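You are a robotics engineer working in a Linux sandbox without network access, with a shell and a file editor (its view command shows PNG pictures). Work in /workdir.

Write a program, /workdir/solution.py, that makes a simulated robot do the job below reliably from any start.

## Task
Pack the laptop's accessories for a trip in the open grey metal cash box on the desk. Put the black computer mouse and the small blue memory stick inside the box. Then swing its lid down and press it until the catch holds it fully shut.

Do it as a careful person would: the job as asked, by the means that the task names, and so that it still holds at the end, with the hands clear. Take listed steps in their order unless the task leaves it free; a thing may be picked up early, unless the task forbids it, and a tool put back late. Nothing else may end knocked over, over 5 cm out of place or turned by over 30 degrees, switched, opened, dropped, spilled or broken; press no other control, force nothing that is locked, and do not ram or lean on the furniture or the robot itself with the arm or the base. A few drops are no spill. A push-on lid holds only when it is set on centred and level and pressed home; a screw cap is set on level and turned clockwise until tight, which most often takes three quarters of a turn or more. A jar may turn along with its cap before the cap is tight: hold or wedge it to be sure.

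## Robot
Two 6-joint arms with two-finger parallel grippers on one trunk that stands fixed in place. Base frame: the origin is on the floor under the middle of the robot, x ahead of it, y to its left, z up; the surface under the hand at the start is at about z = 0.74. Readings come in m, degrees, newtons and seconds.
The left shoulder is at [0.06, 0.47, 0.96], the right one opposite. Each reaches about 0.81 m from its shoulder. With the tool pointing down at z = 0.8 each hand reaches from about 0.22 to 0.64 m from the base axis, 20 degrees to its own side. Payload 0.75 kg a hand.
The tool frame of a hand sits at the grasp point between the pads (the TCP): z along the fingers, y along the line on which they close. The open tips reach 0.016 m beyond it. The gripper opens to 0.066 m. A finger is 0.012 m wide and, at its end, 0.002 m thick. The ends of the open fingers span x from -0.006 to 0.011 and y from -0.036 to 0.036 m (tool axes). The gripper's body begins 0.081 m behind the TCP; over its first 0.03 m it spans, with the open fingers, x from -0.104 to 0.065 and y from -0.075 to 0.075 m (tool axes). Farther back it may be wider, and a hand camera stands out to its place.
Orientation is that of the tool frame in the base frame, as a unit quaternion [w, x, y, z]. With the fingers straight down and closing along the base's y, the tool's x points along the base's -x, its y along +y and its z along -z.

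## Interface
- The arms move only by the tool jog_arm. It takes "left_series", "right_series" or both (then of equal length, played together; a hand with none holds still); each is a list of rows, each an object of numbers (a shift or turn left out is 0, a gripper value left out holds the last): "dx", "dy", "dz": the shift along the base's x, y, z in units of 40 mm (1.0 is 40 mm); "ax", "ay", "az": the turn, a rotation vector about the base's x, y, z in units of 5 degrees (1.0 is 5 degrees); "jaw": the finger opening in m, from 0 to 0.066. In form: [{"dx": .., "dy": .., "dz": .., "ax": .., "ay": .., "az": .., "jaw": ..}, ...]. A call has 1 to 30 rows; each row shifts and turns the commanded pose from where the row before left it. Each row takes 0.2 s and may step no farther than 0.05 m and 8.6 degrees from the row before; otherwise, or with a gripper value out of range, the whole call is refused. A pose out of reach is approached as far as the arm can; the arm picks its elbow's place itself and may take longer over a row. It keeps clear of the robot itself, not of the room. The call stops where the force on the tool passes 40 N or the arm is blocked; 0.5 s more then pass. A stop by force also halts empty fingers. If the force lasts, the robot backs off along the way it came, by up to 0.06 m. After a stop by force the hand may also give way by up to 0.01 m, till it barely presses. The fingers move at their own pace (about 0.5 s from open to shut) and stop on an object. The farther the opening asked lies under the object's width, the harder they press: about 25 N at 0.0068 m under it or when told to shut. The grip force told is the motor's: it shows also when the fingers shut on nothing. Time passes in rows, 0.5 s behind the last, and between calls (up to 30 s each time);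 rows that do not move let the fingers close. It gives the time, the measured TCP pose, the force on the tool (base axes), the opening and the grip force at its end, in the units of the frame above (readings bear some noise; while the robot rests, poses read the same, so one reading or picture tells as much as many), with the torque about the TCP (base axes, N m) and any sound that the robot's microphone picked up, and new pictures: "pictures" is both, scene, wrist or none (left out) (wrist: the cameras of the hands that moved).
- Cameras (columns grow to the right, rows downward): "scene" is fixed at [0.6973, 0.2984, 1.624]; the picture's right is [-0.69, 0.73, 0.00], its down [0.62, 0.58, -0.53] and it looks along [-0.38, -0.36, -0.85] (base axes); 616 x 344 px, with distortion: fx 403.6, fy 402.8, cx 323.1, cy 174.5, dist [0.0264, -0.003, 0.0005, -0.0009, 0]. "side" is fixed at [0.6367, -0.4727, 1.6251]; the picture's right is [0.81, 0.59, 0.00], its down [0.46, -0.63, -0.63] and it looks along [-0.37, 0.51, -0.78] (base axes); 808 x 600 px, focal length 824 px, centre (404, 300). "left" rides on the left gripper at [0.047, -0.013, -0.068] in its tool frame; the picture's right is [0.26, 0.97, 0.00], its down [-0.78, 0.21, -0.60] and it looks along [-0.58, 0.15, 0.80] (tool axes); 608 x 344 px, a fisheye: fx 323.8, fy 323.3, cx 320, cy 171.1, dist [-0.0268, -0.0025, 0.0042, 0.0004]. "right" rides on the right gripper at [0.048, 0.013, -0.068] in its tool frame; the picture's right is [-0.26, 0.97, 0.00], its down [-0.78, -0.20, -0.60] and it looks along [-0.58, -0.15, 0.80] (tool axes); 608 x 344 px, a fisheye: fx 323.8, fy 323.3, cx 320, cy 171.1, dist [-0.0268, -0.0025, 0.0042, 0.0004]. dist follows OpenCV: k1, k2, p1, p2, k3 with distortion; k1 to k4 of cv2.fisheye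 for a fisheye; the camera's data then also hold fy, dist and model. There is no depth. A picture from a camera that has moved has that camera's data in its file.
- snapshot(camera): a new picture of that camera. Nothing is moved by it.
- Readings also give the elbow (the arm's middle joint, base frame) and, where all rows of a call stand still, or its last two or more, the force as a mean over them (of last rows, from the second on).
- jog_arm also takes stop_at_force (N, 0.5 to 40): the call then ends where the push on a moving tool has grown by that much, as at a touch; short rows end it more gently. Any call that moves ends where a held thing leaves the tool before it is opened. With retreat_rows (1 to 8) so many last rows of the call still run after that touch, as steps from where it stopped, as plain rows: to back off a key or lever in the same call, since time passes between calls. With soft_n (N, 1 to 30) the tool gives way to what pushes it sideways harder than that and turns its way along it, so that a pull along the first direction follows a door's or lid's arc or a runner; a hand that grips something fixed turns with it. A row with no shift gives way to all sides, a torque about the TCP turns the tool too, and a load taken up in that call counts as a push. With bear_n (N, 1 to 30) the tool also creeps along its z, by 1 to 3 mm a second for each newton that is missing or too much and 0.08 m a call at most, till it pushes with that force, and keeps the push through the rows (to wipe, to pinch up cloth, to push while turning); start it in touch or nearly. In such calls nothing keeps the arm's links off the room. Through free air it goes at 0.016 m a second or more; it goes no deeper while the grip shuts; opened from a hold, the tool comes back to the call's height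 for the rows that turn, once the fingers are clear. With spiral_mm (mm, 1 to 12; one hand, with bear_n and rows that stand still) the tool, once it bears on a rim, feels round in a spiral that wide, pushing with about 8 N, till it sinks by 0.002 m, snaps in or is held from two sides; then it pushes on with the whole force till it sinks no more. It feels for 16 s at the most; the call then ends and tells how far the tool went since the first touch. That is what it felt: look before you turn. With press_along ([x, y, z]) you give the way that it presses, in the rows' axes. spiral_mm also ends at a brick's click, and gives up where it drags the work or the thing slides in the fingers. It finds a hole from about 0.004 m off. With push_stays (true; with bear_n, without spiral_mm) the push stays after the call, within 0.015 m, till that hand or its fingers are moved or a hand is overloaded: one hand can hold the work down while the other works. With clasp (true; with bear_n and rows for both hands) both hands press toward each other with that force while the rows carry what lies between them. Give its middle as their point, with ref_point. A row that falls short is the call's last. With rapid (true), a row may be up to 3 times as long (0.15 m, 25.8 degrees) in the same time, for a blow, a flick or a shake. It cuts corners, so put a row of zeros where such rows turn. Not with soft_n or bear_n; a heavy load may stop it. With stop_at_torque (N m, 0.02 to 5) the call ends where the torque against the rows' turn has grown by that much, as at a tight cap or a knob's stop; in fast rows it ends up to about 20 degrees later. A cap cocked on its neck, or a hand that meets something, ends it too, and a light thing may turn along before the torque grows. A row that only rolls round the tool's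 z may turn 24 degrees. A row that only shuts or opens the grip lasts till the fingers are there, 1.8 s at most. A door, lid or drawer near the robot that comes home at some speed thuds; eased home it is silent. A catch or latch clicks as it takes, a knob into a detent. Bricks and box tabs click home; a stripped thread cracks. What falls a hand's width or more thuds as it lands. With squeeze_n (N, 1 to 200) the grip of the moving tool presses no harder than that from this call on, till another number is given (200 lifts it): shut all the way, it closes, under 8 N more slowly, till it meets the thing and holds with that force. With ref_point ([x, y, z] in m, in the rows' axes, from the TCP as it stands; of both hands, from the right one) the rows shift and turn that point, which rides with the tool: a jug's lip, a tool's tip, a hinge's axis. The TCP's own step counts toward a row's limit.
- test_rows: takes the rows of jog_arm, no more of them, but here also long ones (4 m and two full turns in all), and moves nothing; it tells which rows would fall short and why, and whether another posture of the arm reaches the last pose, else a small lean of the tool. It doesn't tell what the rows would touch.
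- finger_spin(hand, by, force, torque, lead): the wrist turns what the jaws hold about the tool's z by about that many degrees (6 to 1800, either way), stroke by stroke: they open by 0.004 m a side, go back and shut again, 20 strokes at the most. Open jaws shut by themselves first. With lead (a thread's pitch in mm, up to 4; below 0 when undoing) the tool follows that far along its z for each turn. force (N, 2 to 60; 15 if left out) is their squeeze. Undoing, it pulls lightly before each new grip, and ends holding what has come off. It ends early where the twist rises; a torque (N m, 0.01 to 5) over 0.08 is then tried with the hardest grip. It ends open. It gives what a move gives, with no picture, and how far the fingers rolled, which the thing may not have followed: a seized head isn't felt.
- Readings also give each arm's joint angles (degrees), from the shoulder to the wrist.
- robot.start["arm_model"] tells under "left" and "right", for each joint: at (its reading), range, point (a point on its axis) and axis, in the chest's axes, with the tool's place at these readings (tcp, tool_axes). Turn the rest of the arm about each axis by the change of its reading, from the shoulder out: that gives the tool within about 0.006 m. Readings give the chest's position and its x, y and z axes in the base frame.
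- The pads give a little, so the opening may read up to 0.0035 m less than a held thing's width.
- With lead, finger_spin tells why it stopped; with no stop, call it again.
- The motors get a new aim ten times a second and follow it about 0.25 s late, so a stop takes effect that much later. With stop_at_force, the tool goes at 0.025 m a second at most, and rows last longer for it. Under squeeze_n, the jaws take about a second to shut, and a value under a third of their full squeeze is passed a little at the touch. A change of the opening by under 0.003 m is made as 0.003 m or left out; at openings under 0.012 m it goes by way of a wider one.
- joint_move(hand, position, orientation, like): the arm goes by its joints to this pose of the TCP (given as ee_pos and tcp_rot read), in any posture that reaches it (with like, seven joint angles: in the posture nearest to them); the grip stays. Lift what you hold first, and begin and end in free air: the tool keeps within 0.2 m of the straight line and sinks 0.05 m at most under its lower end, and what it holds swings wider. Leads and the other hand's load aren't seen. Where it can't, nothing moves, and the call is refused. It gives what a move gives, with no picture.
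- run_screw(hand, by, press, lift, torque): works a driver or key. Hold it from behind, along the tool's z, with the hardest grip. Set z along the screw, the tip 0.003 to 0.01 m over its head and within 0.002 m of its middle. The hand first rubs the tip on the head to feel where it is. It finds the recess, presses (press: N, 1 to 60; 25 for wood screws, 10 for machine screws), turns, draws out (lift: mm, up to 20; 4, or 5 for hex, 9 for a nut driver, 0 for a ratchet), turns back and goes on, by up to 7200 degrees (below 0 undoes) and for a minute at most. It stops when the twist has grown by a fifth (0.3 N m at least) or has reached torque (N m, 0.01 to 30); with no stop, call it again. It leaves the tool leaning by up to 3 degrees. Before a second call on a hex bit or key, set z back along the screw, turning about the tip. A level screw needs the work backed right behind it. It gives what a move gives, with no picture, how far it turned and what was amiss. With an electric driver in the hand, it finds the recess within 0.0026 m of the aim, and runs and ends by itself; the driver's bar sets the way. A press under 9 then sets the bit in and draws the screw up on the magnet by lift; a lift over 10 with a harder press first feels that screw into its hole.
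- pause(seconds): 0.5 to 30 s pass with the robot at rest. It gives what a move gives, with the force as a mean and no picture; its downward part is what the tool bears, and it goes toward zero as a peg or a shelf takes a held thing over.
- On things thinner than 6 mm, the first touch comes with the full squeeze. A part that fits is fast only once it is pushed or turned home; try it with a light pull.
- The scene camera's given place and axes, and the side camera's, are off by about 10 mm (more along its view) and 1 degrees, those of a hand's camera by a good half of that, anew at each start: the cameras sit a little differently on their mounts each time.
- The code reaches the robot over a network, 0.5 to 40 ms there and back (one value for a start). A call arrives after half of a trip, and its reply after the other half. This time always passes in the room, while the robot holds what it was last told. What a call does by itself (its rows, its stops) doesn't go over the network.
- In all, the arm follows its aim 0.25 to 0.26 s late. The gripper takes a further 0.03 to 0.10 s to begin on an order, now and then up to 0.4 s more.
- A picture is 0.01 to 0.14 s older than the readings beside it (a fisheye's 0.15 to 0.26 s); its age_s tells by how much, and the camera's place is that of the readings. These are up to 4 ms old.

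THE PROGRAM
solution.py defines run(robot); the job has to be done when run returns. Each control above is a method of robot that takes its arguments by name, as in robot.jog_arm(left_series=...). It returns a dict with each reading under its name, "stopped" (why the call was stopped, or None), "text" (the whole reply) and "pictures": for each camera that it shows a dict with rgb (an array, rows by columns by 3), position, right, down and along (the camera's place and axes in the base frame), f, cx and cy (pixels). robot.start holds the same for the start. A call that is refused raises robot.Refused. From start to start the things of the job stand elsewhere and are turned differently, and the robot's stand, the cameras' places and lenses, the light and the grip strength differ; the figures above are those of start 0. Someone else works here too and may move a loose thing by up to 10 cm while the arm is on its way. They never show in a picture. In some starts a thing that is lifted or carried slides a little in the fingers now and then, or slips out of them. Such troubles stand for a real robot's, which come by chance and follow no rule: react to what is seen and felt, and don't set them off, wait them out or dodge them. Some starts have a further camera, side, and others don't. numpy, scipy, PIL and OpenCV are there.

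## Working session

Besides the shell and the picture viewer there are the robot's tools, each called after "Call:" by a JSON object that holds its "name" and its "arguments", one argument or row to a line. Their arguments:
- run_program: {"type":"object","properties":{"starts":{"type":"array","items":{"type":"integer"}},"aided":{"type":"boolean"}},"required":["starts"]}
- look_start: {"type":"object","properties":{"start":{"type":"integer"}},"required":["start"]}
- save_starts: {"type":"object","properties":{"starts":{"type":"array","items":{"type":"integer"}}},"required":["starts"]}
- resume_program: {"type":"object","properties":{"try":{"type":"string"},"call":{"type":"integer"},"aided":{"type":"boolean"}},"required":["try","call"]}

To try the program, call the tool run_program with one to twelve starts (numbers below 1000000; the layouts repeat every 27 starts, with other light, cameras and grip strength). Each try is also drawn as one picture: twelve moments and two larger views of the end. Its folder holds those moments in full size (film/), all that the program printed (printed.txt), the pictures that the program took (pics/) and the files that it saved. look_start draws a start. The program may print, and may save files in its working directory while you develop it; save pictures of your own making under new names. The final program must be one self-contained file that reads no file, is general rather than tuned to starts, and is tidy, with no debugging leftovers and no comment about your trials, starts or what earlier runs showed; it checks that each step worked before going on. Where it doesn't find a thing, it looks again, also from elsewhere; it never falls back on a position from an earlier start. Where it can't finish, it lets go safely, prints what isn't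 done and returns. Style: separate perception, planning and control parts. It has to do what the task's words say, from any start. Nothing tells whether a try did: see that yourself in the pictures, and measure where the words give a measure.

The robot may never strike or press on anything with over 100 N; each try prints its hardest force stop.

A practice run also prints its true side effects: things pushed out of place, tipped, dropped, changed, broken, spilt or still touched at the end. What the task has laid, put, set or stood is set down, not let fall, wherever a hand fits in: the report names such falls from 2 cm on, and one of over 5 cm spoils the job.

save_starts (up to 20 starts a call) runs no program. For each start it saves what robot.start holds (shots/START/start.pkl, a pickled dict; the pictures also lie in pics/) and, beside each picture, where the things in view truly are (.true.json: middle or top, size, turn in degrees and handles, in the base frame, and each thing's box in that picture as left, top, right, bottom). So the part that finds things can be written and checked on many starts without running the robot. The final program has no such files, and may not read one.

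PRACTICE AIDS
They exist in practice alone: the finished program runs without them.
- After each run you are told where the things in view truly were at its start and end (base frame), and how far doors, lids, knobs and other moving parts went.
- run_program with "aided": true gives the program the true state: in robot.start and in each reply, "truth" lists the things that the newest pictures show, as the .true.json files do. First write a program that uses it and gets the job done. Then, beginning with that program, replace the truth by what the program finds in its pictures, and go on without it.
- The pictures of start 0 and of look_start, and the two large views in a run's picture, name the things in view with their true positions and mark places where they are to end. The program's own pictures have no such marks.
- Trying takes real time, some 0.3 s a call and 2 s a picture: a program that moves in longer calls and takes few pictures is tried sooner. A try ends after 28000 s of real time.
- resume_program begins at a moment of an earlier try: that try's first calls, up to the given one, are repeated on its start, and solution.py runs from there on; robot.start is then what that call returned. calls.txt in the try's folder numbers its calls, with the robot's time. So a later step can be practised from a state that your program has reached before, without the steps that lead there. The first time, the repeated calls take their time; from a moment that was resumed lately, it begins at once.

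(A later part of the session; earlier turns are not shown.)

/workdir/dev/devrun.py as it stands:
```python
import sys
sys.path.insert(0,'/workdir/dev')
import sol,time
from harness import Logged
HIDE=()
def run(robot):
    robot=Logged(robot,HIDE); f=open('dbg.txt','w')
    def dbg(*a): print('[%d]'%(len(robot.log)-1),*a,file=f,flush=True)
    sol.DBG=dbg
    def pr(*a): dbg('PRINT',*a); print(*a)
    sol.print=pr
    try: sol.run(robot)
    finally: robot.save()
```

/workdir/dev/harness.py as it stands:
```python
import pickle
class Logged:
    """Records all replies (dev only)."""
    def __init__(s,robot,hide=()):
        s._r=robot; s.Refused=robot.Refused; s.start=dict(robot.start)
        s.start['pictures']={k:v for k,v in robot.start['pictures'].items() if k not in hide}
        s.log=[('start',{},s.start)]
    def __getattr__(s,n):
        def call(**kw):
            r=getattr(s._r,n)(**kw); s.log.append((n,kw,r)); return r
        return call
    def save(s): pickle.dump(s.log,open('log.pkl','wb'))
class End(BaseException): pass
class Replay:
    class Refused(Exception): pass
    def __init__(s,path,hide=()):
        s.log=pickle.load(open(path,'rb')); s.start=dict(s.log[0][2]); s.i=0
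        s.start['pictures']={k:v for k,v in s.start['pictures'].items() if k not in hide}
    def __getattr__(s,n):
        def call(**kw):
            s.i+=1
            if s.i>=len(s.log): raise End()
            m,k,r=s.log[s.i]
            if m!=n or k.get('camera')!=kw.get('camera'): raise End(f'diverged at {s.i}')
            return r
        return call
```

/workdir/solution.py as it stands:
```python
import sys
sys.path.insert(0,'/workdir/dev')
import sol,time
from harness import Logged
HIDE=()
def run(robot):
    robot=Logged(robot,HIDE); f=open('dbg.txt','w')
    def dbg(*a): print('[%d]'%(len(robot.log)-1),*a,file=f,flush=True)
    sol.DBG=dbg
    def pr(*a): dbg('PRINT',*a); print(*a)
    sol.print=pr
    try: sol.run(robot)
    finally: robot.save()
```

```bash
cd /workdir/dev; cat parts/40_plan.py
```

```text
# =============================================================================
# Planning
# =============================================================================

DOWN = np.diag([-1.0, 1.0, -1.0])  # fingers down, closing along y
BAD, HOPELESS = 30.0, 1000.0


class Room:
    """Rates postures of one arm by their distance from obstacles and from the arm's limits.

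    The ends of the fingers may come up to the blocks given as touched.
    """
    FINGER_ENDS = 6

    def __init__(self, model, spheres, blocks, touched=None):
        self.model, self.spheres, self.touched = model, spheres, touched
        self.blocks = blocks if touched else Blocks.joined([blocks, DESK_TOP])

    def clearance(self, joints):
        centres, radii = arm_spheres(self.model, joints, self.spheres)
        clearance = np.min(self.blocks.distance(centres) - radii, -1)
        if self.touched:
            rest = self.touched.distance(centres[..., self.FINGER_ENDS:, :]) - radii[self.FINGER_ENDS:]
            clearance = np.minimum(clearance, np.min(rest, -1) + 0.008)
        return clearance

    def cost(self, joints, wary=0.007):
        slack = self.model.slack(joints)
        cost = np.full(slack.shape, HOPELESS)
        within = slack > 1.0 * DEG
        if within.any():
            cost[within] = 2.5 * np.exp(-slack[within] / (4 * DEG)) + crowding(self.clearance(joints[within]), wary)
        return cost

    def worst_cost(self, poses):
        """For many alternatives, the highest cost among a list of poses."""
        cost = np.zeros(poses[0].p.shape[:-1])
        for pose in poses:
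            alive = cost < BAD
            cost[alive] = np.maximum(cost[alive], self.cost(self.model.joints(pose.pick(alive))))
        return np.where(cost < BAD, cost, HOPELESS)


def crowding(clearance, wary=0.007):
    nearness = np.exp(np.minimum(-clearance / wary, 4))
    return 3 * nearness + 4 * nearness ** 2


def parked(model):
    """Joint angles that keep an arm beside the desk and out of the cameras' way."""
    heading = turn_about(2, np.sign(model.shoulder[1]) * 50 * DEG)
    return model.joints(Pose(model.shoulder + heading @ [0.22, 0, 0.13], heading @ DOWN))


def plan_path(room, start, goal, loaded):
    """Joint angles along a smooth path that keeps clear; a load is carried low. None if there is none."""
    rng = np.random.default_rng(0)
    t = np.linspace(0, 1, 30)[:, None]
    bends = np.hstack([4 * t * (1 - t) ** 3, 6 * t ** 2 * (1 - t) ** 2, 4 * t ** 3 * (1 - t)])
    straight = start + t * (goal - start)
    least = min(0.008, np.min(room.clearance(np.array([start, goal]))) - 0.003)

    def rate(paths):
        steps = np.linalg.norm(np.diff(paths, axis=1) * [0.5, 0.4, 0.3, 0.05, 0.1, 0.03], axis=-1)
        clearance, slack = room.clearance(paths), room.model.slack(paths)
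        burden = 1 + 25 * np.exp(np.minimum(-clearance / 0.012, 2)) + 5 * np.exp(np.minimum(-slack / (3 * DEG), 2))
        if loaded:
            burden += 12 * (room.model.pose(paths).p[..., 2] - DESK_Z)
        faults = np.maximum(least - clearance, 0) * 300 + np.maximum(-slack[:, 1:-1], 0).max(1, keepdims=True) * 3
        return np.sum(steps * (burden[:, 1:] + burden[:, :-1]) / 2, 1) + faults.sum(1), faults.sum(1) == 0

    size = np.clip(np.abs(goal - start)[:3].max() * 2, 0.2, 1)
    mean, spread = np.zeros((3, 6)), np.tile([0.25, 0.35, 0.35, 0.15, 0.3, 0.3], (3, 1)) * size
    best = mean
    for _ in range(9):
        offsets = mean + spread * rng.normal(size=(110, 3, 6))
        offsets[0], offsets[1] = best, mean
        costs, clear = rate(straight + bends @ offsets)
        order = np.argsort(costs)
        best, elite = offsets[order[0]], offsets[order[:14]]
        mean, spread = elite.mean(0), 0.35 * spread + 0.75 * elite.std(0)
    return straight + bends @ best if clear[order[0]] else None


def plan_look(room, eye, joints_now, target, distance, earlier=()):
    """Joint angles from which the hand camera sees the target, from another side than earlier; or None."""
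    sights = unit(np.c_[grid(*[np.arange(-0.9, 0.91, 0.15)] * 2), -np.ones(13 * 13)])
    ray = eye.nominal.rays(eye.nominal.centre - [0, 70])
    swing = np.cross(DOWN @ ray, sights)
    aimed = turn(unit(swing) * np.arccos(sights @ DOWN @ ray)[:, None]) @ DOWN
    rolls = np.arange(0, 360, 20) * DEG
    R = (turn(sights[:, None] * rolls[:, None]) @ aimed[:, None]).reshape(-1, 3, 3)
    sights = np.repeat(sights, len(rolls), 0)
    eyes = target - distance * sights
    joints = room.model.joints(Pose(eyes - R @ eye.nominal.position, R))
    cost = (room.cost(joints, wary=0.015) + 2 * (1 + sights[:, 2]) + 2 * (1 + R[:, 2, 2])
            + 0.15 * np.abs(joints - joints_now).sum(1))
    if room.blocks.distance(target) > 0:
        cost += 3 * room.blocks.hide(np.broadcast_to(target, eyes.shape), eyes)
    for position in earlier:
        cost += 2 * np.exp(-np.sum((eyes - position) ** 2, 1) / 0.1 ** 2)
    best = np.argmin(cost)
    return joints[best] if cost[best] < 8 else None


LEANS = grid(np.arange(-40, 41, 8), np.arange(-18, 19, 9)) * DEG  # about the closing line and the thing's length
ALL_LEANS = np.arange(len(LEANS))
APPROACH, LIFT = 0.085, 0.075
TWINS = np.array([[0, 0, 0, 0], [0, 0, np.pi, 0]])  # added to a state: as it is, and end for end
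Move = namedtuple("Move", "hand lean start end slides")  # start and end are states of the thing


def holding_pose(thing, lean, state):
    """The tool's pose, fingertips on the ground, on a thing in this state; lean and state may hold many."""
    pitch, roll = LEANS[lean].T
    R = DOWN @ turn_about(1, pitch) @ turn_about(0, roll)
    tip_height = np.abs(np.sin(roll)) * thing.opening / 2 + np.abs(np.sin(pitch)) * 0.005
    tip = thing.WAIST * UP + R[..., 2] * ((tip_height - thing.WAIST) / R[..., 2, 2])[..., None]
    heading = turn_about(2, state[..., 2])
    origin = upright(state[..., 0], state[..., 1], DESK_Z + state[..., 3])
    return Pose(origin + (heading @ (tip - R @ TIP)[..., None])[..., 0], heading @ R)


def upward(pose):
    """The way up that keeps a thing midway between the fingers."""
    return unit(UP - pose.R[..., 1] * pose.R[..., 2:, 1])


def way_up(pose):
    return [pose.shifted(share * LIFT * upward(pose)) for share in (0, 0.25, 0.6, 1)]


def way_in(pose):
    return [pose.shifted(-share * APPROACH * pose.R[..., 2]) for share in (0.5, 1)]


def loaded_spheres(thing, lean):
    """The spheres of a hand with the thing in it."""
    hold = holding_pose(thing, lean, np.zeros(4))
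    centres = (thing.spheres[:, :3] + DESK_Z * UP - hold.p) @ hold.R
    return np.r_[hand_spheres(2 * thing.half[1]), np.c_[centres, thing.spheres[:, 3]]]


class MovePlanner:
    """Chooses how to take a thing and where to put it: into the box, or where a hand can take it on from.

    A hand that leans sideways has one fingertip above the thing's waist. It can't lift the
    thing then, but it can slide it out of a tight spot.
    """
    RELAY, SLIDE = 1.2, 1.5

    def __init__(self, models, desk, thing, shunned):
        self.desk, self.thing, self.obstacles = desk, thing, desk.obstacles(without=thing)
        self.rooms = {hand: Room(model, hand_spheres(thing.opening), self.obstacles, DESK_TOP)
                      for hand, model in models.items()}
        self.lean_cost = 0.5 * np.sum(((LEANS - [4 * DEG, 0]) / [30 * DEG, 12 * DEG]) ** 2, 1)
        self.lifting = ALL_LEANS[np.abs(np.sin(LEANS[:, 1])) * (thing.opening / 2 + thing.half[1]) < thing.WAIST]
        inside, inside_cost = self._box_states(shunned)
        packing = {hand: self._stations(hand, inside, False) + inside_cost[:, None] for hand in HANDS}
        self.outside, outside_cost = self._desk_states(shunned)
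        setting = {hand: self._stations(hand, self.outside, True) + outside_cost[:, None] for hand in HANDS}
        relay_cost = self._taking_cost(setting, packing) + self.RELAY
        self.states = np.r_[inside, self.outside]
        self.onward = {hand: np.r_[packing[hand], setting[hand] + relay_cost[:, None]] for hand in HANDS}
        self.slide_cost = self._taking_cost(setting, self.onward) + self.SLIDE

    def _taking_cost(self, stations, onward):
        """For each state on the desk, the cost of lifting the thing from there, by either end, and going on."""
        costs = [(stations[hand] + self.lean_cost + onward[hand].min(0)).min(1) for hand in HANDS]
        return np.repeat(np.min(costs, 0).reshape(-1, 2).min(1), 2)

    def _crowding(self, states):
        centres = placed(self.thing.spheres[:, :3], states[..., :3])
        return crowding(self.obstacles.distance(centres).min(-1) - self.thing.half[1])

    def _states(self, places, yaws, level, shunned):
        """States with room for the thing, each next to its twin that is turned end for end, and their costs."""
        states = grid(np.arange(len(places)), yaws, [level])
        states = np.c_[places[states[:, 0].astype(int)], states[:, 1:]]
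        cost = self._crowding(states)
        for place in shunned:
            cost += 2 * np.exp(-np.sum((states[:, :2] - place[:2]) ** 2, 1) / 0.03 ** 2)
        return (states[cost < 3, None] + TWINS).reshape(-1, 4), np.repeat(cost[cost < 3], 2)

    def _box_states(self, shunned):
        places = placed(grid(np.linspace(-0.09, 0.09, 13), np.linspace(-0.05, 0.046, 9), [0]), self.desk.box)[:, :2]
        states, cost = self._states(places, self.desk.box[2] + np.arange(0, 180, 15) * DEG, BOX_FLOOR, shunned)
        if len(self.desk.unpacked()) > 1:  # keeps one end of the box free for the other thing
            along = unplaced(upright(states[:, 0], states[:, 1], DESK_Z), self.desk.box)[:, 0]
            cost += 15 * np.maximum(0.04 - np.abs(along), 0)
        return states, cost

    def _desk_states(self, shunned):
        places = self.desk.sure_places(self.thing.half[0] + 0.01)
        return self._states(places, np.arange(0, 180, 20) * DEG, 0.0, shunned)

    def _stations(self, hand, states, with_approach):
        """The cost of lifting the thing from each state, or setting it down there, by each lean."""
        pose = holding_pose(self.thing, self.lifting, states[:, None])
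        costs = np.full((len(states), len(LEANS)), HOPELESS)
        costs[:, self.lifting] = self.rooms[hand].worst_cost(
            way_up(pose) + (way_in(pose) if with_approach else []))
        return costs

    def _lifts(self, hand, start):
        """By each lean, the best move into the box and the best one onto the desk, with their costs."""
        costs = self._stations(hand, start[None], True) + self.lean_cost + self.onward[hand]
        best = [(np.argmin(np.where(self.states[:, 3] == level, costs[:, lean], np.inf)), lean)
                for level in (BOX_FLOOR, 0.0) for lean in self.lifting]
        return [(costs[end, lean], Move(hand, lean, start, self.states[end], False)) for end, lean in best]

    def _slides(self, hand, start):
        moves = self.outside - start
        moves[:, 2] = wrap(moves[:, 2])
        lengths = np.linalg.norm(moves[:, :2], axis=1)
        near = (lengths > 0.02) & (lengths < 0.13) & (np.abs(moves[:, 2]) < 45 * DEG) & (self.slide_cost < BAD)
        if not near.any():
            return []
        ways, room = start + np.linspace(0.2, 1, 5)[:, None, None] * moves[near], self.rooms[hand]
        poses = [holding_pose(self.thing, ALL_LEANS, states[:, None]) for states in ways]
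        going = self.slide_cost[near] + self._crowding(ways).max(0) + 5 * lengths[near] + np.abs(moves[near, 2]) / 2
        going = going[:, None] + room.worst_cost(way_up(poses[-1]) + poses[:-1])
        first = holding_pose(self.thing, ALL_LEANS, start)
        costs = room.worst_cost([first] + way_in(first)) + self.lean_cost + going.min(0)
        return [(costs[lean], Move(hand, lean, start, ways[-1, np.argmin(going[:, lean])], True)) for lean in ALL_LEANS]

    def _carrying_cost(self, move):
        """Grows with the height to which the thing has to be taken on its way."""
        if move.slides:
            return 0.0
        model = self.rooms[move.hand].model
        ends = [model.joints(way_up(holding_pose(self.thing, move.lean, end))[-1]) for end in (move.start, move.end)]
        path = plan_path(Room(model, loaded_spheres(self.thing, move.lean), self.obstacles), *ends, True)
        return HOPELESS if path is None else 10 * max(model.pose(path).p[:, 2].max() - DESK_Z - 0.15, 0)

    def best_move(self, tried):
        """The best next move, or None; moves like ones that were tried at this place count as worse."""
        state = self.desk.things[self.thing]
        tried = [old for old in tried if np.linalg.norm(old.start[:2] - state[:2]) < 0.025]

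        def rated(options):
            return [(cost + sum(likeness(old, move) for old in tried), move)
                    for hand in HANDS for start in state + TWINS for cost, move in options(hand, start)]

        moves = rated(self._lifts)
        if min(cost for cost, _ in moves) > self.slide_cost.min(initial=HOPELESS):
            moves += rated(self._slides)
        best, least = None, HOPELESS / 2
        for cost, move in sorted(moves, key=lambda pair: pair[0])[:16]:
            if cost < least - 0.2:
                cost += self._carrying_cost(move)
                if cost < least:
                    best, least = move, cost
        DBG("  options", round(least, 1))
        return best

    def with_best_end(self, move):
        """The move with the best state in which to set the held thing down; None if there is none."""
        costs = self.onward[move.hand][:, move.lean]
        return move._replace(end=self.states[np.argmin(costs)]) if costs.min() < HOPELESS / 2 else None


def likeness(one, other):
    if one.slides != other.slides:
        return 0.0
    same_side = one.hand == other.hand and abs(wrap(one.start[2] - other.start[2])) < 30 * DEG
    return 1.5 if same_side and np.abs(LEANS[one.lean] - LEANS[other.lean]).max() < 10 * DEG else 0.5


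def pushing_orientations():
    """Orientations of a hand that pushes with its fingertips, and a cost that grows with their lean."""
    leans = np.r_[[[0, 0]], grid([12, 24, 36, 48], np.arange(0, 360, 30))] * DEG
    tilts = turn(leans[:, :1] * upright(np.cos(leans[:, 1]), np.sin(leans[:, 1]), 0))
    spins = turn_about(2, np.arange(0, 360, 30) * DEG) @ DOWN
    return (tilts[:, None] @ spins).reshape(-1, 3, 3), np.repeat(0.5 * (leans[:, 0] / (30 * DEG)) ** 2, len(spins))


def best_stroke(models, desk, waypoints, place_cost):
    """The hand and the poses that best take shut fingertips through the waypoints; None if none can.

    A waypoint is the tips' places (one for each alternative) and the lid's angle then.
    """
    R, lean_cost = pushing_orientations()
    surroundings, best, least = Blocks.joined(desk.surroundings()), None, HOPELESS / 2
    poses = [Pose(placed(tips, desk.box)[:, None] - R @ TIP, np.broadcast_to(R, (len(tips),) + R.shape))
             for tips, _ in waypoints]
    for hand, model in models.items():
        rooms = [Room(model, hand_spheres(0), surroundings, box_shape(angle).bulk.at(desk.box))
                 for _, angle in waypoints]
        cost = np.max([room.worst_cost([pose]) for room, pose in zip(rooms, poses)], 0) + lean_cost + place_cost[:, None]
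        if cost.min() < least:
            index, least = np.unravel_index(np.argmin(cost), cost.shape), cost.min()
            best = hand, [pose.pick(index) for pose in poses]
    return best


def plan_swing(models, desk):
    """A stroke that comes down behind the open lid and pushes it over until it sinks by its own weight."""
    along, out = np.linspace(-0.09, 0.09, 7), 0.135
    behind = box_lid(LID_OPEN)(along, out, LID_THICK + 0.055)
    arc = [(box_lid(angle)(along, out, LID_THICK + 0.014), angle) for angle in np.linspace(LID_OPEN, 45 * DEG, 5)]
    return best_stroke(models, desk, [(behind + 0.03 * UP, LID_OPEN), (behind, LID_OPEN)] + arc, 30 * along ** 2)


def plan_press(models, desk):
    """A stroke down onto the lowered lid, near its catch and beside its handle."""
    along, out = grid(np.linspace(-0.09, 0.09, 7), [0.115, 0.13, 0.145]).T
    top = box_lid(0.0)(along, out, LID_THICK)
    return best_stroke(models, desk, [(top + 0.05 * UP, 0.0), (top, 0.0), (top - 0.025 * UP, 0.0)],
                       60 * along ** 2 + 12 * (0.145 - out))
```

```bash
cd /workdir/dev; cat parts/50_control.py
```

```text
# =============================================================================
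# Control
# =============================================================================

class Trouble(Exception):
    """A step did not work out."""


Shot = namedtuple("Shot", "source rgb readings openings")


class Arm:
    """One arm: what it was told, what it reads, and its moves."""
    STEP, SWING = 0.028, 6 * DEG

    def __init__(self, robot, name):
        self.robot, self.name = robot, name
        self.model = ArmModel(robot.start["arm_model"][name], np.array(robot.start["chest position"]))
        self.read(robot.start)
        self.command = self.reading
        self.eye = HandEye(robot.start["pictures"][name], self.reading)
        self.clicks = 0

    def read(self, reply):
        w, x, y, z = reply[self.name + "_tcp_rot"]
        self.reading = Pose(np.array(reply[self.name + "_ee_pos"]), Rotation.from_quat([x, y, z, w]).as_matrix())
        self.opening = reply[self.name + "_gripper_width"]
        self.force = np.array(reply[self.name + "_ft_force"])

    @property
    def pose(self):
        return self.model.as_true(self.reading)

    @property
    def joints(self):
        return self.model.joints(self.pose)

    def _send(self, rows, **options):
        """Plays the rows; False if they ended early at the limit of the arm's reach."""
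        for first in range(0, len(rows), 30):
            try:
                reply = self.robot.jog_arm(**{self.name + "_series": rows[first:first + 30]}, **options)
            except self.robot.Refused as refusal:
                self.command = self.reading
                raise Trouble(f"a move of the {self.name} arm was refused ({refusal})") from refusal
            self.read(reply)
            self.clicks += "click" in str(reply.get("heard"))
            if reply["stopped"] or "out of reach" in reply["text"]:
                self.command = self.reading
                if reply["stopped"]:
                    raise Trouble(f"the {self.name} arm {reply['stopped'].split(';')[0]}")
                DBG("  OUT OF REACH", reply["text"].split("\n")[0])
                return False
        return True

    def _run(self, commands, rest=0):
        """Sends commanded poses, one to a row, and then rows of rest."""
        rows = []
        for command in commands:
            step = np.r_[(command.p - self.command.p) / 0.04, turn_vector(command.R @ self.command.R.T) / (5 * DEG)]
            rows.append(dict(zip(("dx", "dy", "dz", "ax", "ay", "az"), step.tolist())))
            self.command = command
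        return self._send(rows + [{"dx": 0.0}] * rest)

    def follow(self, path, pace=1.0, sag=0.0):
        """Runs along a path of joint angles, easing in and out; returns whether it got to the end.

        It aims higher than the path by the sag.
        """
        fine = ndimage.zoom(path, (8, 1), order=1, mode="nearest")
        poses = self.model.as_read(self.model.pose(fine)).shifted(sag * UP)
        fading = np.linspace(1, 0, len(fine))[:, None]
        poses = Pose(poses.p + fading * (self.command.p - poses.p[0]),
                     turn(fading * turn_vector(self.command.R @ poses.R[0].T)) @ poses.R)
        swings = np.linalg.norm(turn_vector(poses.R[1:] @ np.swapaxes(poses.R[:-1], 1, 2)), axis=1)
        shifts = np.linalg.norm(np.diff(poses.p, axis=0), axis=1)
        progress = np.r_[0, np.cumsum(np.maximum(shifts / self.STEP, swings / self.SWING))] / pace
        count = int(progress[-1]) + 4
        speeds = np.minimum(np.minimum(np.arange(1, count + 1), np.arange(count, 0, -1)), 3)
        marks = np.searchsorted(progress, np.cumsum(speeds) / speeds.sum() * progress[-1] - 1e-9)
        return self._run([poses.pick(min(mark, len(fine) - 1)) for mark in marks], rest=1)

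    def shift(self, shift, swing=(0, 0, 0), step=0.012):
        """Shifts and turns the command along a straight line."""
        count = int(max(np.linalg.norm(shift) / step, np.linalg.norm(swing) / (4 * DEG))) + 1
        p, R = self.command
        self._run([Pose(p + share * shift, turn(share * np.array(swing)) @ R)
                   for share in np.arange(1, count + 1) / count])

    def grip(self, opening, squeeze=200):
        self._send([{"jaw": float(opening)}, {"dx": 0.0}], squeeze_n=squeeze)

    def rest(self, seconds):
        self._run([], rest=round(seconds / 0.2))

    def holds(self, thing):
        return 0.7 * thing.firm_grip < self.opening < 2 * thing.half[1] + 0.0035

    def error(self, goal):
        return goal.p - self.pose.p, turn_vector(goal.R @ self.pose.R.T)

    def settle(self, goal, tolerance=0.002):
        """Makes up for the joints' friction until the hand reads as being at the goal."""
        for _ in range(5):
            shift, swing = self.error(goal)
            if np.linalg.norm(shift) < tolerance and np.linalg.norm(swing) < 1.5 * DEG:
                break
            self.shift(0.9 * shift, 0.7 * swing)

    def trail(self, way):
        """How far the hand stays behind its command; it grows with the push on what the hand meets."""
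        return (self.command.p - self.reading.p) @ way

    def feel_for(self, goal, way, beyond=0.014):
        """Goes down along the way, holding the line through the goal, until the hand is held up.

        That shows in a trail and an upward force beyond those of a free move.
        Returns how far before the goal it was.
        """
        free_trail, free_forces = 0.01, [8.0]
        for _ in range(45):
            shift, swing = self.error(goal)
            left = shift @ way
            if left < -beyond:
                break
            step, before = np.clip(left - 0.008, 0.003, 0.009), self.reading.p
            self.shift(step * way + 0.7 * (shift - left * way), 0.5 * swing)
            if (self.reading.p - before) @ way > 0.75 * step and self.force[2] > 2:
                free_trail, free_forces = max(self.trail(way), 0), free_forces[-2:] + [self.force[2]]
            DBG("   feel left %.1f step %.1f moved %.1f trail %.1f side %s F %s" % (left * 1e3, step * 1e3, (self.reading.p - before) @ way * 1e3, self.trail(way) * 1e3, ((self.error(goal)[0] - (self.error(goal)[0] @ way) * way) * 1e3).round(1), self.force.tolist()))
            lag, push = self.trail(way) - free_trail, self.force[2] - np.median(free_forces)
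            if lag > 0.012 or push > 12 or (lag > 0.005 and push > 3.5):
                break
        return self.error(goal)[0] @ way

    def skim(self, poses):
        """Goes through poses that lie close together, keeping the fingertips lightly on the desk."""
        for pose in poses:
            shift, swing = self.error(pose)
            sinking = np.clip(0.005 - self.trail(-UP), -0.002, 0.003)
            DBG("   skim err", (shift * 1e3).round(1), "trail %.1f" % (self.trail(-UP) * 1e3), self.opening, self.force.tolist())
            self.shift(np.r_[0.9 * shift[:2], -sinking], 0.7 * swing)

    def press_down(self, force):
        """Presses on what the hand touches until it reads that force, or nearly as much as the robot allows."""
        for _ in range(20):
            if self.force[2] > force or np.linalg.norm(self.force) > 31:
                break
            self.shift(-0.002 * UP)
        self.rest(0.6)

    def back_off(self, way, distance=0.0):
        """Takes the push off, and goes back against the way by the distance."""
        self.shift(-(max(self.trail(way), 0) + distance) * way)


class Rig:
    """Both arms and all cameras."""

    def __init__(self, robot):
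        self.robot = robot
        self.arms = {name: Arm(robot, name) for name in HANDS}
        self.fixed = {name: Camera(data) for name, data in robot.start["pictures"].items() if name not in HANDS}
        self.spreads = {name: (0.8 * DEG, 0.010) for name in self.fixed} | dict.fromkeys(HANDS, (2.8 * DEG, 0.005))

    def other(self, arm):
        return self.arms[HANDS[1 - HANDS.index(arm.name)]]

    def shot(self, source, pictures=None):
        pictures = pictures or self.robot.snapshot(camera=source)["pictures"]
        return Shot(source, pictures[source]["rgb"], {name: arm.reading for name, arm in self.arms.items()},
                    {name: arm.opening for name, arm in self.arms.items()})

    def fixed_shots(self):
        return [self.shot(name) for name in self.fixed]

    def view(self, shot, known=None):
        """The shot with what is known by now about its camera; the robot and known blocks are masked out."""
        if shot.source in HANDS:
            arm = self.arms[shot.source]
            camera = arm.eye.camera(arm.model.as_true(shot.readings[arm.name]))
            hidden = arm.eye.finger_mask(shot.openings[arm.name])
        else:
            camera, hidden = self.fixed[shot.source], np.zeros(shot.rgb.shape[:2], np.uint8)
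        for name, arm in self.arms.items():
            if name != shot.source:
                joints = arm.model.joints(arm.model.as_true(shot.readings[name]))
                centres, radii = arm_spheres(arm.model, joints, hand_spheres(shot.openings[name]))
                upper_arm = np.linspace(centres[-1], arm.model.shoulder, 8)
                mask_spheres(hidden, camera, np.r_[centres, upper_arm], np.r_[radii, [0.05] * 8] + 0.012)
        if known:
            mask_blocks(hidden, camera, known)
        return View(shot.source, shot.rgb, camera, self.spreads[shot.source], hidden)

    def correct(self, views, fit):
        """Takes the camera errors of a fit over: as the hands' tilts and as the fixed cameras' places."""
        for source in {view.source for view in views}:
            own = [i for i, view in enumerate(views) if view.source == source]
            if source in HANDS:
                model = self.arms[source].model
                tilts = [fit.changes[i][:3] @ model.heading(views[i].camera.pivot) for i in own]
                model.tilt = model.tilt + np.average(tilts, axis=0, weights=fit.supports[own] ** 4)
                self.spreads[source] = (1.0 * DEG, 0.004)
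            else:
                self.fixed[source] = views[own[-1]].camera.nudged(fit.changes[own[-1]])
                self.spreads[source] = (0.15 * DEG, 0.002)
```

```bash
cd /workdir/dev; cat parts/60_job.py; cat brief.sh build.py
```

```text
# =============================================================================
# The job
# =============================================================================

class Job:
    """Looks the desk over, packs both things and shuts the lid, checking each step."""
    # Places that a hand looks at to see the whole desk.
    SURVEY = (("left", (0.42, -0.1)), ("left", (0.3, 0.12)), ("left", (0.58, 0.08)), ("left", (0.5, 0.33)),
              ("right", (0.42, -0.22)), ("right", (0.58, -0.1)), ("right", (0.35, -0.05)))

    def __init__(self, robot):
        self.rig, self.desk = Rig(robot), Desk()
        self.models = {name: arm.model for name, arm in self.rig.arms.items()}
        self.viewpoints = []
        self.load = None  # the arm, the thing and its move, while a thing is held

    # --- moving about --------------------------------------------------------

    def room(self, arm):
        """The arm's room with what it holds and with the other arm in it."""
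        _, thing, move = self.load if self.load and self.load[0] is arm else (None, None, None)
        spheres = loaded_spheres(thing, move.lean) if thing else hand_spheres(arm.opening)
        other = self.rig.other(arm)
        blocks = [self.desk.obstacles(without=thing)]
        if not self.is_parked(other):
            centres, radii = arm_spheres(other.model, other.joints, hand_spheres(other.opening))
            blocks.append(Blocks(centres, np.tile(np.eye(3), (len(radii), 1, 1)), 0 * centres, radii + 0.01))
        return Room(arm.model, spheres, Blocks.joined(blocks))

    @staticmethod
    def is_parked(arm):
        return np.abs(arm.joints - parked(arm.model)).max() < 8 * DEG

    def travel(self, arm, joints):
        loaded = bool(self.load) and self.load[0] is arm
        for _ in range(3):
            path = plan_path(self.room(arm), arm.joints, joints, loaded)
            if path is not None and (arm.follow(path, pace=0.7 if loaded else 1.0, sag=0.015 if loaded else 0.008)
                                     or np.abs(arm.joints - joints).max() < 6 * DEG):
                return
            self.withdraw(arm)
        raise Trouble(f"there is no clear way for the {arm.name} arm")

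    def park(self, arm):
        if not self.is_parked(arm):
            self.travel(arm, parked(arm.model))

    def take_turn(self, hand):
        """The arm of that name, with the other one out of its way."""
        arm = self.rig.arms[hand]
        self.park(self.rig.other(arm))
        return arm

    def open_hand(self, arm, opening):
        if abs(arm.opening - opening) > 0.004:
            arm.grip(opening)

    # --- looking -------------------------------------------------------------

    def look_at(self, hand, place, distance=0.43, afresh=False):
        """A shot of a place on the desk by a hand camera, as a list; empty if the hand can't get to see it."""
        arm = self.take_turn(hand)
        self.open_hand(arm, FULL_OPEN)
        target = np.r_[place[:2], DESK_Z + 0.02]
        joints = plan_look(self.room(arm), arm.eye, arm.joints, target, distance, self.viewpoints if afresh else ())
        if joints is None:
            return []
        self.travel(arm, joints)
        self.viewpoints.append(arm.eye.camera(arm.pose).position)
        shot = self.rig.shot(hand)
        arm.eye.learn(shot.rgb)
        return [shot]

    def look_around(self, afresh):
        shots = [shot for hand, place in self.SURVEY for shot in self.look_at(hand, place, afresh=afresh)]
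        self.park(self.rig.arms["right"])
        return shots + self.rig.fixed_shots()

    def views(self, shots, known=None):
        return [self.rig.view(shot, known) for shot in shots]

    def sight(self, thing, shots, zone=DESK_ZONE):
        return sight_thing(thing, self.views(shots), self.desk.hiding(), zone)

    def nearer_hand(self, place):
        return min(HANDS, key=lambda hand: np.linalg.norm(self.models[hand].shoulder[:2] - place[:2]))

    def survey(self):
        """Finds the box, gauges the cameras on it and finds everything else."""
        desk, shots = self.desk, []
        for arm in self.rig.arms.values():
            arm.eye.learn(self.rig.robot.start["pictures"][arm.name]["rgb"])
        for afresh in (False, True):
            shots += self.look_around(afresh)
            if desk.box is None:
                self.gauge_on_box(shots)
            if desk.box is None:
                continue
            for shape in BYSTANDERS:
                if shape not in desk.bystanders:
                    known = Blocks.joined([OPEN_BOX.bulk.at(desk.box)] + desk.standing())
                    spot = find_bystander(shape, self.views(shots, known), DESK_ZONE, known)
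                    if spot is not None:
                        desk.bystanders[shape] = spot
            if len(desk.bystanders) == len(BYSTANDERS):
                break
        if desk.box is None:
            raise Trouble("the cash box was not found")
        desk.explored = True
        for thing in (MOUSE, STICK):
            self.note(thing, agreed_state(self.sight(thing, shots), witnesses=2))
        DBG("survey", desk.box.round(3), {k.name: v.round(3) for k, v in (desk.bystanders | desk.things).items()},
            [(a.eye.support, (a.model.tilt / DEG).round(1)) for a in self.rig.arms.values()])

    def gauge_on_box(self, shots):
        views = self.views(shots)
        spot = find_box(OPEN_BOX, views, DESK_ZONE)
        found = None if spot is None else fit_box(OPEN_BOX, views, spot)
        if found:
            self.rig.correct(*found)
            self.desk.box = found[1].spot

    def note(self, thing, state):
        """Takes down where a thing lies; returns whether there was anything to take down."""
        if state is None:
            return False
        inside = self.desk.depth_in_box(state) > 0
        self.desk.things[thing] = np.r_[state[:3], BOX_FLOOR if inside else 0.0]
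        if not inside:
            self.desk.stood_on.append(state[:2])
        return True

    def search(self, thing):
        """Looks for a thing near its last place, in the box and then all over, until two viewpoints agree on it."""
        last = self.desk.things.pop(thing, None)
        looks = [(self.nearer_hand(place), place) for place in (last, self.desk.box) if place is not None]
        sightings = []
        for count, (hand, place) in enumerate(looks + 2 * list(self.SURVEY)):
            shots = self.look_at(hand, place, afresh=count > len(self.SURVEY))
            news = self.sight(thing, shots + (self.rig.fixed_shots() if count < 2 else []))
            sightings += news
            hint = agreed_state(news, witnesses=1)
            if hint is not None and agreed_state(sightings, witnesses=2) is None:
                sightings += self.sight(thing, self.look_at(self.nearer_hand(hint), hint, distance=0.3, afresh=True))
            DBG("  search", count, [(one.state[:2].round(3), round(one.support, 2)) for one in sightings])
            if self.note(thing, agreed_state(sightings, witnesses=2)):
                return
        raise Trouble(f"the {thing.name} was not found")

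    def look_closely(self, arm, thing, expected):
        """The thing's state as the hand's camera sees it from near by, or None."""
        view, hiding = self.rig.view(self.rig.shot(arm.name)), self.desk.hiding()
        expected = np.r_[expected[:3], self.desk.things[thing][3]]
        sighting = fit_thing(thing, view, hiding, expected, 0.4 * thing.half[1], least_shown=0.55)
        if sighting.support < 0.7:
            state = agreed_state(sight_thing(thing, [view], hiding, zone_around(expected, 0.14)), witnesses=1)
            if state is None:
                return sighting.state if sighting.support > 0.55 else None
            state[2:] = expected[2] + wrap(state[2] - expected[2], np.pi), expected[3]
            sighting = fit_thing(thing, view, hiding, state, 0.2 * thing.half[1])
        DBG("  close %s support %.2f" % (((sighting.state - expected) * [1e3, 1e3, 1 / DEG, 1e3]).round(1), sighting.support))
        return sighting.state

    def box_has_moved(self, shots):
        """Checks the box's spot on these shots, and follows it if it is no longer there."""
        desk, views = self.desk, self.views(shots)
        found = fit_box(desk.box_shape, views, desk.box)
        if not found or found[1].supports.max() < 0.5:
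            spot = find_box(desk.box_shape, views, zone_around(desk.box, 0.14))
            other = None if spot is None else fit_box(desk.box_shape, views, spot)
            if other and other[1].supports.max() > max(0.45, found[1].supports.max() + 0.1 if found else 0):
                found = other
        DBG("  box check", found and (((found[1].spot - desk.box) * [1e3, 1e3, 1 / DEG]).round(1), found[1].supports.round(2)))
        if not found or found[1].supports.max() < 0.45:
            return False
        spot = found[1].spot
        if np.abs(placed(OPEN_BOX.footprint, spot) - placed(OPEN_BOX.footprint, desk.box)).max() < 0.012:
            return False
        for thing, state in desk.things.items():
            if desk.is_packed(thing):
                state[:3] = *placed(unplaced(np.r_[state[:2], DESK_Z], desk.box)[None], spot)[0, :2], \
                    state[2] + spot[2] - desk.box[2]
        desk.box = spot
        return True

    # --- packing -------------------------------------------------------------

    def reach_round(self, thing, move):
        """Homes in on the thing by the hand's camera and lowers the open fingers round it to the ground.

        Returns the move with the thing's exact state as its start, or None if the thing lies elsewhere by now.
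        """
        arm, state = self.take_turn(move.hand), move.start
        goal = holding_pose(thing, move.lean, state)
        self.open_hand(arm, thing.opening)
        self.travel(arm, arm.model.joints(way_in(goal)[-1]))
        for back in (APPROACH, 0.05, 0.036):
            arm.settle(goal.shifted(-back * goal.R[:, 2]), tolerance=0.004)
            state = self.look_closely(arm, thing, state)
            if not self.note(thing, state):
                raise Trouble(f"the {thing.name} is not where it was expected")
            if np.linalg.norm(state[:2] - move.start[:2]) > 0.02 or abs(wrap(state[2] - move.start[2])) > 12 * DEG:
                return None
            goal = holding_pose(thing, move.lean, state)
        way = goal.R[:, 2]
        arm.settle(goal.shifted(-back * way), tolerance=0.0015)
        short = arm.feel_for(goal, way)
        DBG("  touch short %.1f" % (short * 1e3))
        arm.back_off(way)
        if short > 0.011:
            raise Trouble(f"the fingers did not get down beside the {thing.name}")
        return move._replace(start=state)

    def slide(self, thing, move):
        """Holds the thing lightly and slides it over the desk."""
        arm, way = self.rig.arms[move.hand], move.end - move.start
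        DBG(" slide", way.round(3))
        count = int(max(np.linalg.norm(way[:2]) / 0.008, abs(way[2]) / (4 * DEG))) + 2
        arm.grip(0.0, squeeze=7)
        arm.skim([holding_pose(thing, move.lean, state) for state in np.linspace(move.start, move.end, count)])
        self.let_go(arm, thing, move.end)

    def lift(self, thing, move, leniency):
        """Grips the thing and lifts it, at first only a little to see that it stays in the fingers."""
        arm = self.rig.arms[move.hand]
        arm.grip(0.0)
        gripped, ground = arm.opening, arm.pose
        DBG("  grip", arm.opening)
        if not arm.holds(thing) or gripped < thing.firm_grip - leniency:
            raise Trouble(f"the fingers got no firm grip on the {thing.name}")
        self.load = arm, thing, move
        for height in (0.014, LIFT):
            arm.settle(ground.shifted(height * upward(ground)), tolerance=0.008)
            DBG("  lift %.0f" % (arm.error(ground)[0][2] * -1e3), arm.opening)
            if not arm.holds(thing) or arm.opening < gripped - 0.0008 - leniency:
                raise Trouble(f"the {thing.name} slipped")

    def carry_over(self, state):
        """Takes the held thing to above the state; returns the pose in which it will rest there."""
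        arm, thing, move = self.load
        goal = holding_pose(thing, move.lean, state)
        self.travel(arm, arm.model.joints(way_up(goal)[-1]))
        arm.settle(way_up(goal)[-1], tolerance=0.003)
        if not arm.holds(thing):
            raise Trouble(f"the {thing.name} slipped out")
        return goal

    def lower(self, goal):
        """Lowers the held thing until it rests; returns how far above the goal that is."""
        arm, up = self.load[0], upward(goal)
        short = arm.feel_for(goal, -up)
        DBG("  rests short %.1f" % (short * 1e3), arm.opening)
        arm.back_off(-up)
        return short

    def let_go(self, arm, thing, state):
        arm.grip(min(thing.opening, 2 * thing.half[1] + 0.012))
        self.load = None
        self.note(thing, state)
        arm.shift(LIFT * upward(arm.pose))

    def deliver(self, shunned):
        """Puts the held thing at the end of its move, or at another place if that fails."""
        arm, thing, move = self.load
        for _ in range(4):
            DBG(" to", move.end.round(3), "in box" if self.desk.depth_in_box(move.end) > 0 else "relay")
            goal = self.carry_over(move.end)
            if not self.box_has_moved(self.rig.fixed_shots()):
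                short = self.lower(goal)
                if short < 0.02:
                    return self.let_go(arm, thing, move.end)
                print(f"Trying another place: the {thing.name} met something on its way down.")
                arm.shift((LIFT - short) * upward(goal))
                shunned.append(move.end)
            move = MovePlanner(self.models, self.desk, thing, shunned).with_best_end(move)
            if move is None:
                break
        raise Trouble(f"no place was found for the {thing.name}")

    def withdraw(self, arm):
        """Takes a hand that is low over the desk up and away from whatever it is at."""
        low = DESK_Z + 0.1 - arm.pose.p[2]
        if low > 0:
            arm.shift(low * upward(arm.pose))

    def put_back(self):
        """Sets the held thing down where it was taken from."""
        arm, thing, move = self.load
        goal = holding_pose(thing, move.lean, move.start)
        if np.linalg.norm(arm.error(goal)[0][:2]) > 0.025:
            self.carry_over(move.start)
        for _ in range(4):
            if self.lower(goal) < 0.012:
                break
        self.let_go(arm, thing, move.start)

    def free_hands(self):
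        """After a trouble: sets down what is still held, opens the fingers and lifts them clear."""
        if self.load:
            arm, thing, _ = self.load
            if arm.holds(thing):
                self.put_back()
            else:
                self.load = None
                self.desk.things[thing][:2] = arm.pose.p[:2]
        for arm in self.rig.arms.values():
            if arm.pose.p[2] < DESK_Z + 0.06:
                self.open_hand(arm, max(arm.opening + 0.012, STICK.opening) if arm.opening < 0.05 else FULL_OPEN)
            self.withdraw(arm)

    def make_move(self, thing, move, leniency, shunned):
        """Slides or carries the thing; returns whether it is known where it lies then."""
        move = self.reach_round(thing, move)
        if move is None:
            return True
        if move.slides:
            self.slide(thing, move)
        else:
            self.lift(thing, move, leniency)
            self.deliver(shunned)
        return self.note(thing, self.look_closely(self.rig.arms[move.hand], thing, self.desk.things[thing]))

    def pack(self, thing):
        """Moves the thing, once or more often, until it is seen to lie in the box."""
        tried, shunned, troubles, located = [], [], 0, thing in self.desk.things
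        for _ in range(10):
            if not located:
                self.search(thing)
            if self.desk.is_packed(thing):
                return
            move = MovePlanner(self.models, self.desk, thing, shunned).best_move(tried)
            if move is None:
                raise Trouble(f"the {thing.name} lies where no hand can take it")
            DBG(thing.name, self.desk.things[thing].round(3), move.hand, (LEANS[move.lean] / DEG).round(), round(move.start[2] / DEG))
            tried.append(move)
            try:
                located = self.make_move(thing, move, 0.0008 * troubles, shunned)
            except Trouble as trouble:
                print(f"Trying again: {trouble}.")
                self.free_hands()
                troubles, located = troubles + 1, False
        if not located or not self.desk.is_packed(thing):
            raise Trouble(f"the {thing.name} could not be put into the box")

    def check_contents(self):
        """Looks into the box, and takes down where both things lie."""
        shots = self.look_at(self.nearer_hand(self.desk.box), self.desk.box, distance=0.33)
        self.box_has_moved(shots + self.rig.fixed_shots())
        for thing in (MOUSE, STICK):
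            state = agreed_state(self.sight(thing, shots, zone_around(self.desk.box, 0.15)), witnesses=1)
            DBG("  contents", thing.name, None if state is None else state.round(3))
            if not self.note(thing, state):
                self.search(thing)

    def fill_box(self):
        """Packs both things; one that can't be had at first is tried again after the other."""
        for _ in range(3):
            for thing in self.desk.unpacked():
                try:
                    self.pack(thing)
                except Trouble as trouble:
                    print(f"Left for later: {trouble}.")
                    self.free_hands()
            self.check_contents()
            if not self.desk.unpacked():
                return
        raise Trouble("packing failed again and again")

    # --- the lid -------------------------------------------------------------

    def reach_for_stroke(self, plan):
        """Plans a stroke and takes a shut hand to its first pose, anew if the box has moved meanwhile."""
        for _ in range(3):
            stroke = plan(self.models, self.desk)
            if stroke is None:
                break
            arm, poses = self.take_turn(stroke[0]), stroke[1]
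            DBG(plan.__name__, arm.name, poses[0].p.round(3), poses[0].R[:, 2].round(2))
            self.open_hand(arm, 0.0)
            self.travel(arm, arm.model.joints(poses[0]))
            if not self.box_has_moved(self.rig.fixed_shots()):
                arm.settle(poses[0], tolerance=0.004)
                return arm, poses
        raise Trouble("no hand can reach the lid")

    def lid_is_down(self, hand):
        views = self.views(self.look_at(hand, self.desk.box, distance=0.4) + self.rig.fixed_shots())
        fits = [fit_box(shape, views, self.desk.box) for shape in (SHUT_BOX, OPEN_BOX)]
        shut, still_open = (np.sum((found[1].supports - 0.3).clip(0) ** 2) if found else 0 for found in fits)
        DBG("  lid", [found and found[1].supports.round(2) for found in fits])
        return shut > max(still_open, 0.02)

    def swing_lid(self):
        arm, poses = self.reach_for_stroke(plan_swing)
        arm.follow(np.array([arm.model.joints(pose) for pose in poses]), pace=0.4)
        arm.rest(1.0)
        DBG("  swung", arm.clicks, (arm.error(poses[-1])[0] * 1e3).round())
        return arm

    def press_lid(self, force):
        arm, (_, top, _) = self.reach_for_stroke(plan_press)
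        arm.feel_for(top, -UP)
        arm.press_down(force)
        DBG("  pressed", arm.clicks, round((arm.pose.p[2] - top.p[2]) * 1e3, 1), arm.force)
        arm.back_off(-UP, 0.06)

    def clicks(self):
        return sum(arm.clicks for arm in self.rig.arms.values())

    def shut_lid(self):
        """Swings the lid down and presses it until the catch is heard or felt to hold."""
        earlier = self.clicks()
        for _ in range(3):
            try:
                arm = self.swing_lid()
                if self.clicks() > earlier or self.lid_is_down(arm.name):
                    break
            except Trouble as trouble:
                print(f"Trying again: {trouble}.")
        else:
            raise Trouble("the lid did not come down")
        self.desk.box_shape = SHUT_BOX
        for force in (20, 26, 30):
            try:
                self.press_lid(force)
            except Trouble as trouble:
                print(f"Trying again: {trouble}.")
                self.free_hands()
                continue
            if self.clicks() > earlier and self.lid_is_down(self.nearer_hand(self.desk.box)):
                return
        raise Trouble("the catch was not heard to hold the lid")

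    def clear_away(self):
        self.free_hands()
        for arm in self.rig.arms.values():
            self.park(arm)


def run(robot):
    job = Job(robot)
    try:
        job.survey()
        job.fill_box()
        job.shut_lid()
        print("Done: the mouse and the memory stick are in the box and its lid is shut.")
    except Trouble as trouble:
        undone = [f"the {thing.name} is not in the box" for thing in job.desk.unpacked()] + ["the lid is not latched"]
        print(f"Not done, since {trouble}: {'; '.join(undone)}.")
    try:
        job.clear_away()
    except Trouble as trouble:
        print(f"The hands could not be taken clear: {trouble}.")
#!/bin/bash
for d in "$@"; do echo -n "== ${d##*_} "; grep -v "skim err\|options\|feel left\|back left\|box check\|survey\|  close\|contents\|PRINT Done" $d/dbg.txt | sed -E 's/^\[[0-9]+\] +//; s/computer mouse \[[^]]*\]/\n M/; s/memory stick \[[^]]*\]/\n S/; s/to \[[^]]*\]/to/; s/plan_swing ([a-z]+).*/\n swing \1/; s/plan_press ([a-z]+).*/press \1/; s/array//g; s/ +/ /g' | tr '\n' ';' | sed 's/; M/\n M/g; s/; S/\n S/g; s/; swing/\n swing/g; s/;;/;/g' | cut -c1-330; echo; done
import glob,sys,re,ast
src=''.join(open(f).read() for f in sorted(glob.glob('/workdir/dev/parts/*.py')))
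open('/workdir/dev/sol.py','w').write(src)
def strip(src):
    drop=set()
    for n in ast.walk(ast.parse(src)):
        if (isinstance(n,ast.Expr) and isinstance(n.value,ast.Call) and getattr(n.value.func,'id','')=='DBG') or (isinstance(n,ast.Assign) and getattr(n.targets[0],'id','')=='DBG'):
            drop|=set(range(n.lineno-1,n.end_lineno))
    out=''.join(l for i,l in enumerate(src.splitlines(True)) if i not in drop)
    assert 'DBG' not in out; compile(out,'solution.py','exec')
    return out
open('/workdir/dev/final.py','w').write(strip(src))
if len(sys.argv)>1: open('/workdir/solution.py','w').write(strip(src))
```

```bash
cd /workdir; python dev/build.py; cp dev/devrun.py solution.py
```

```text
(no output)
```

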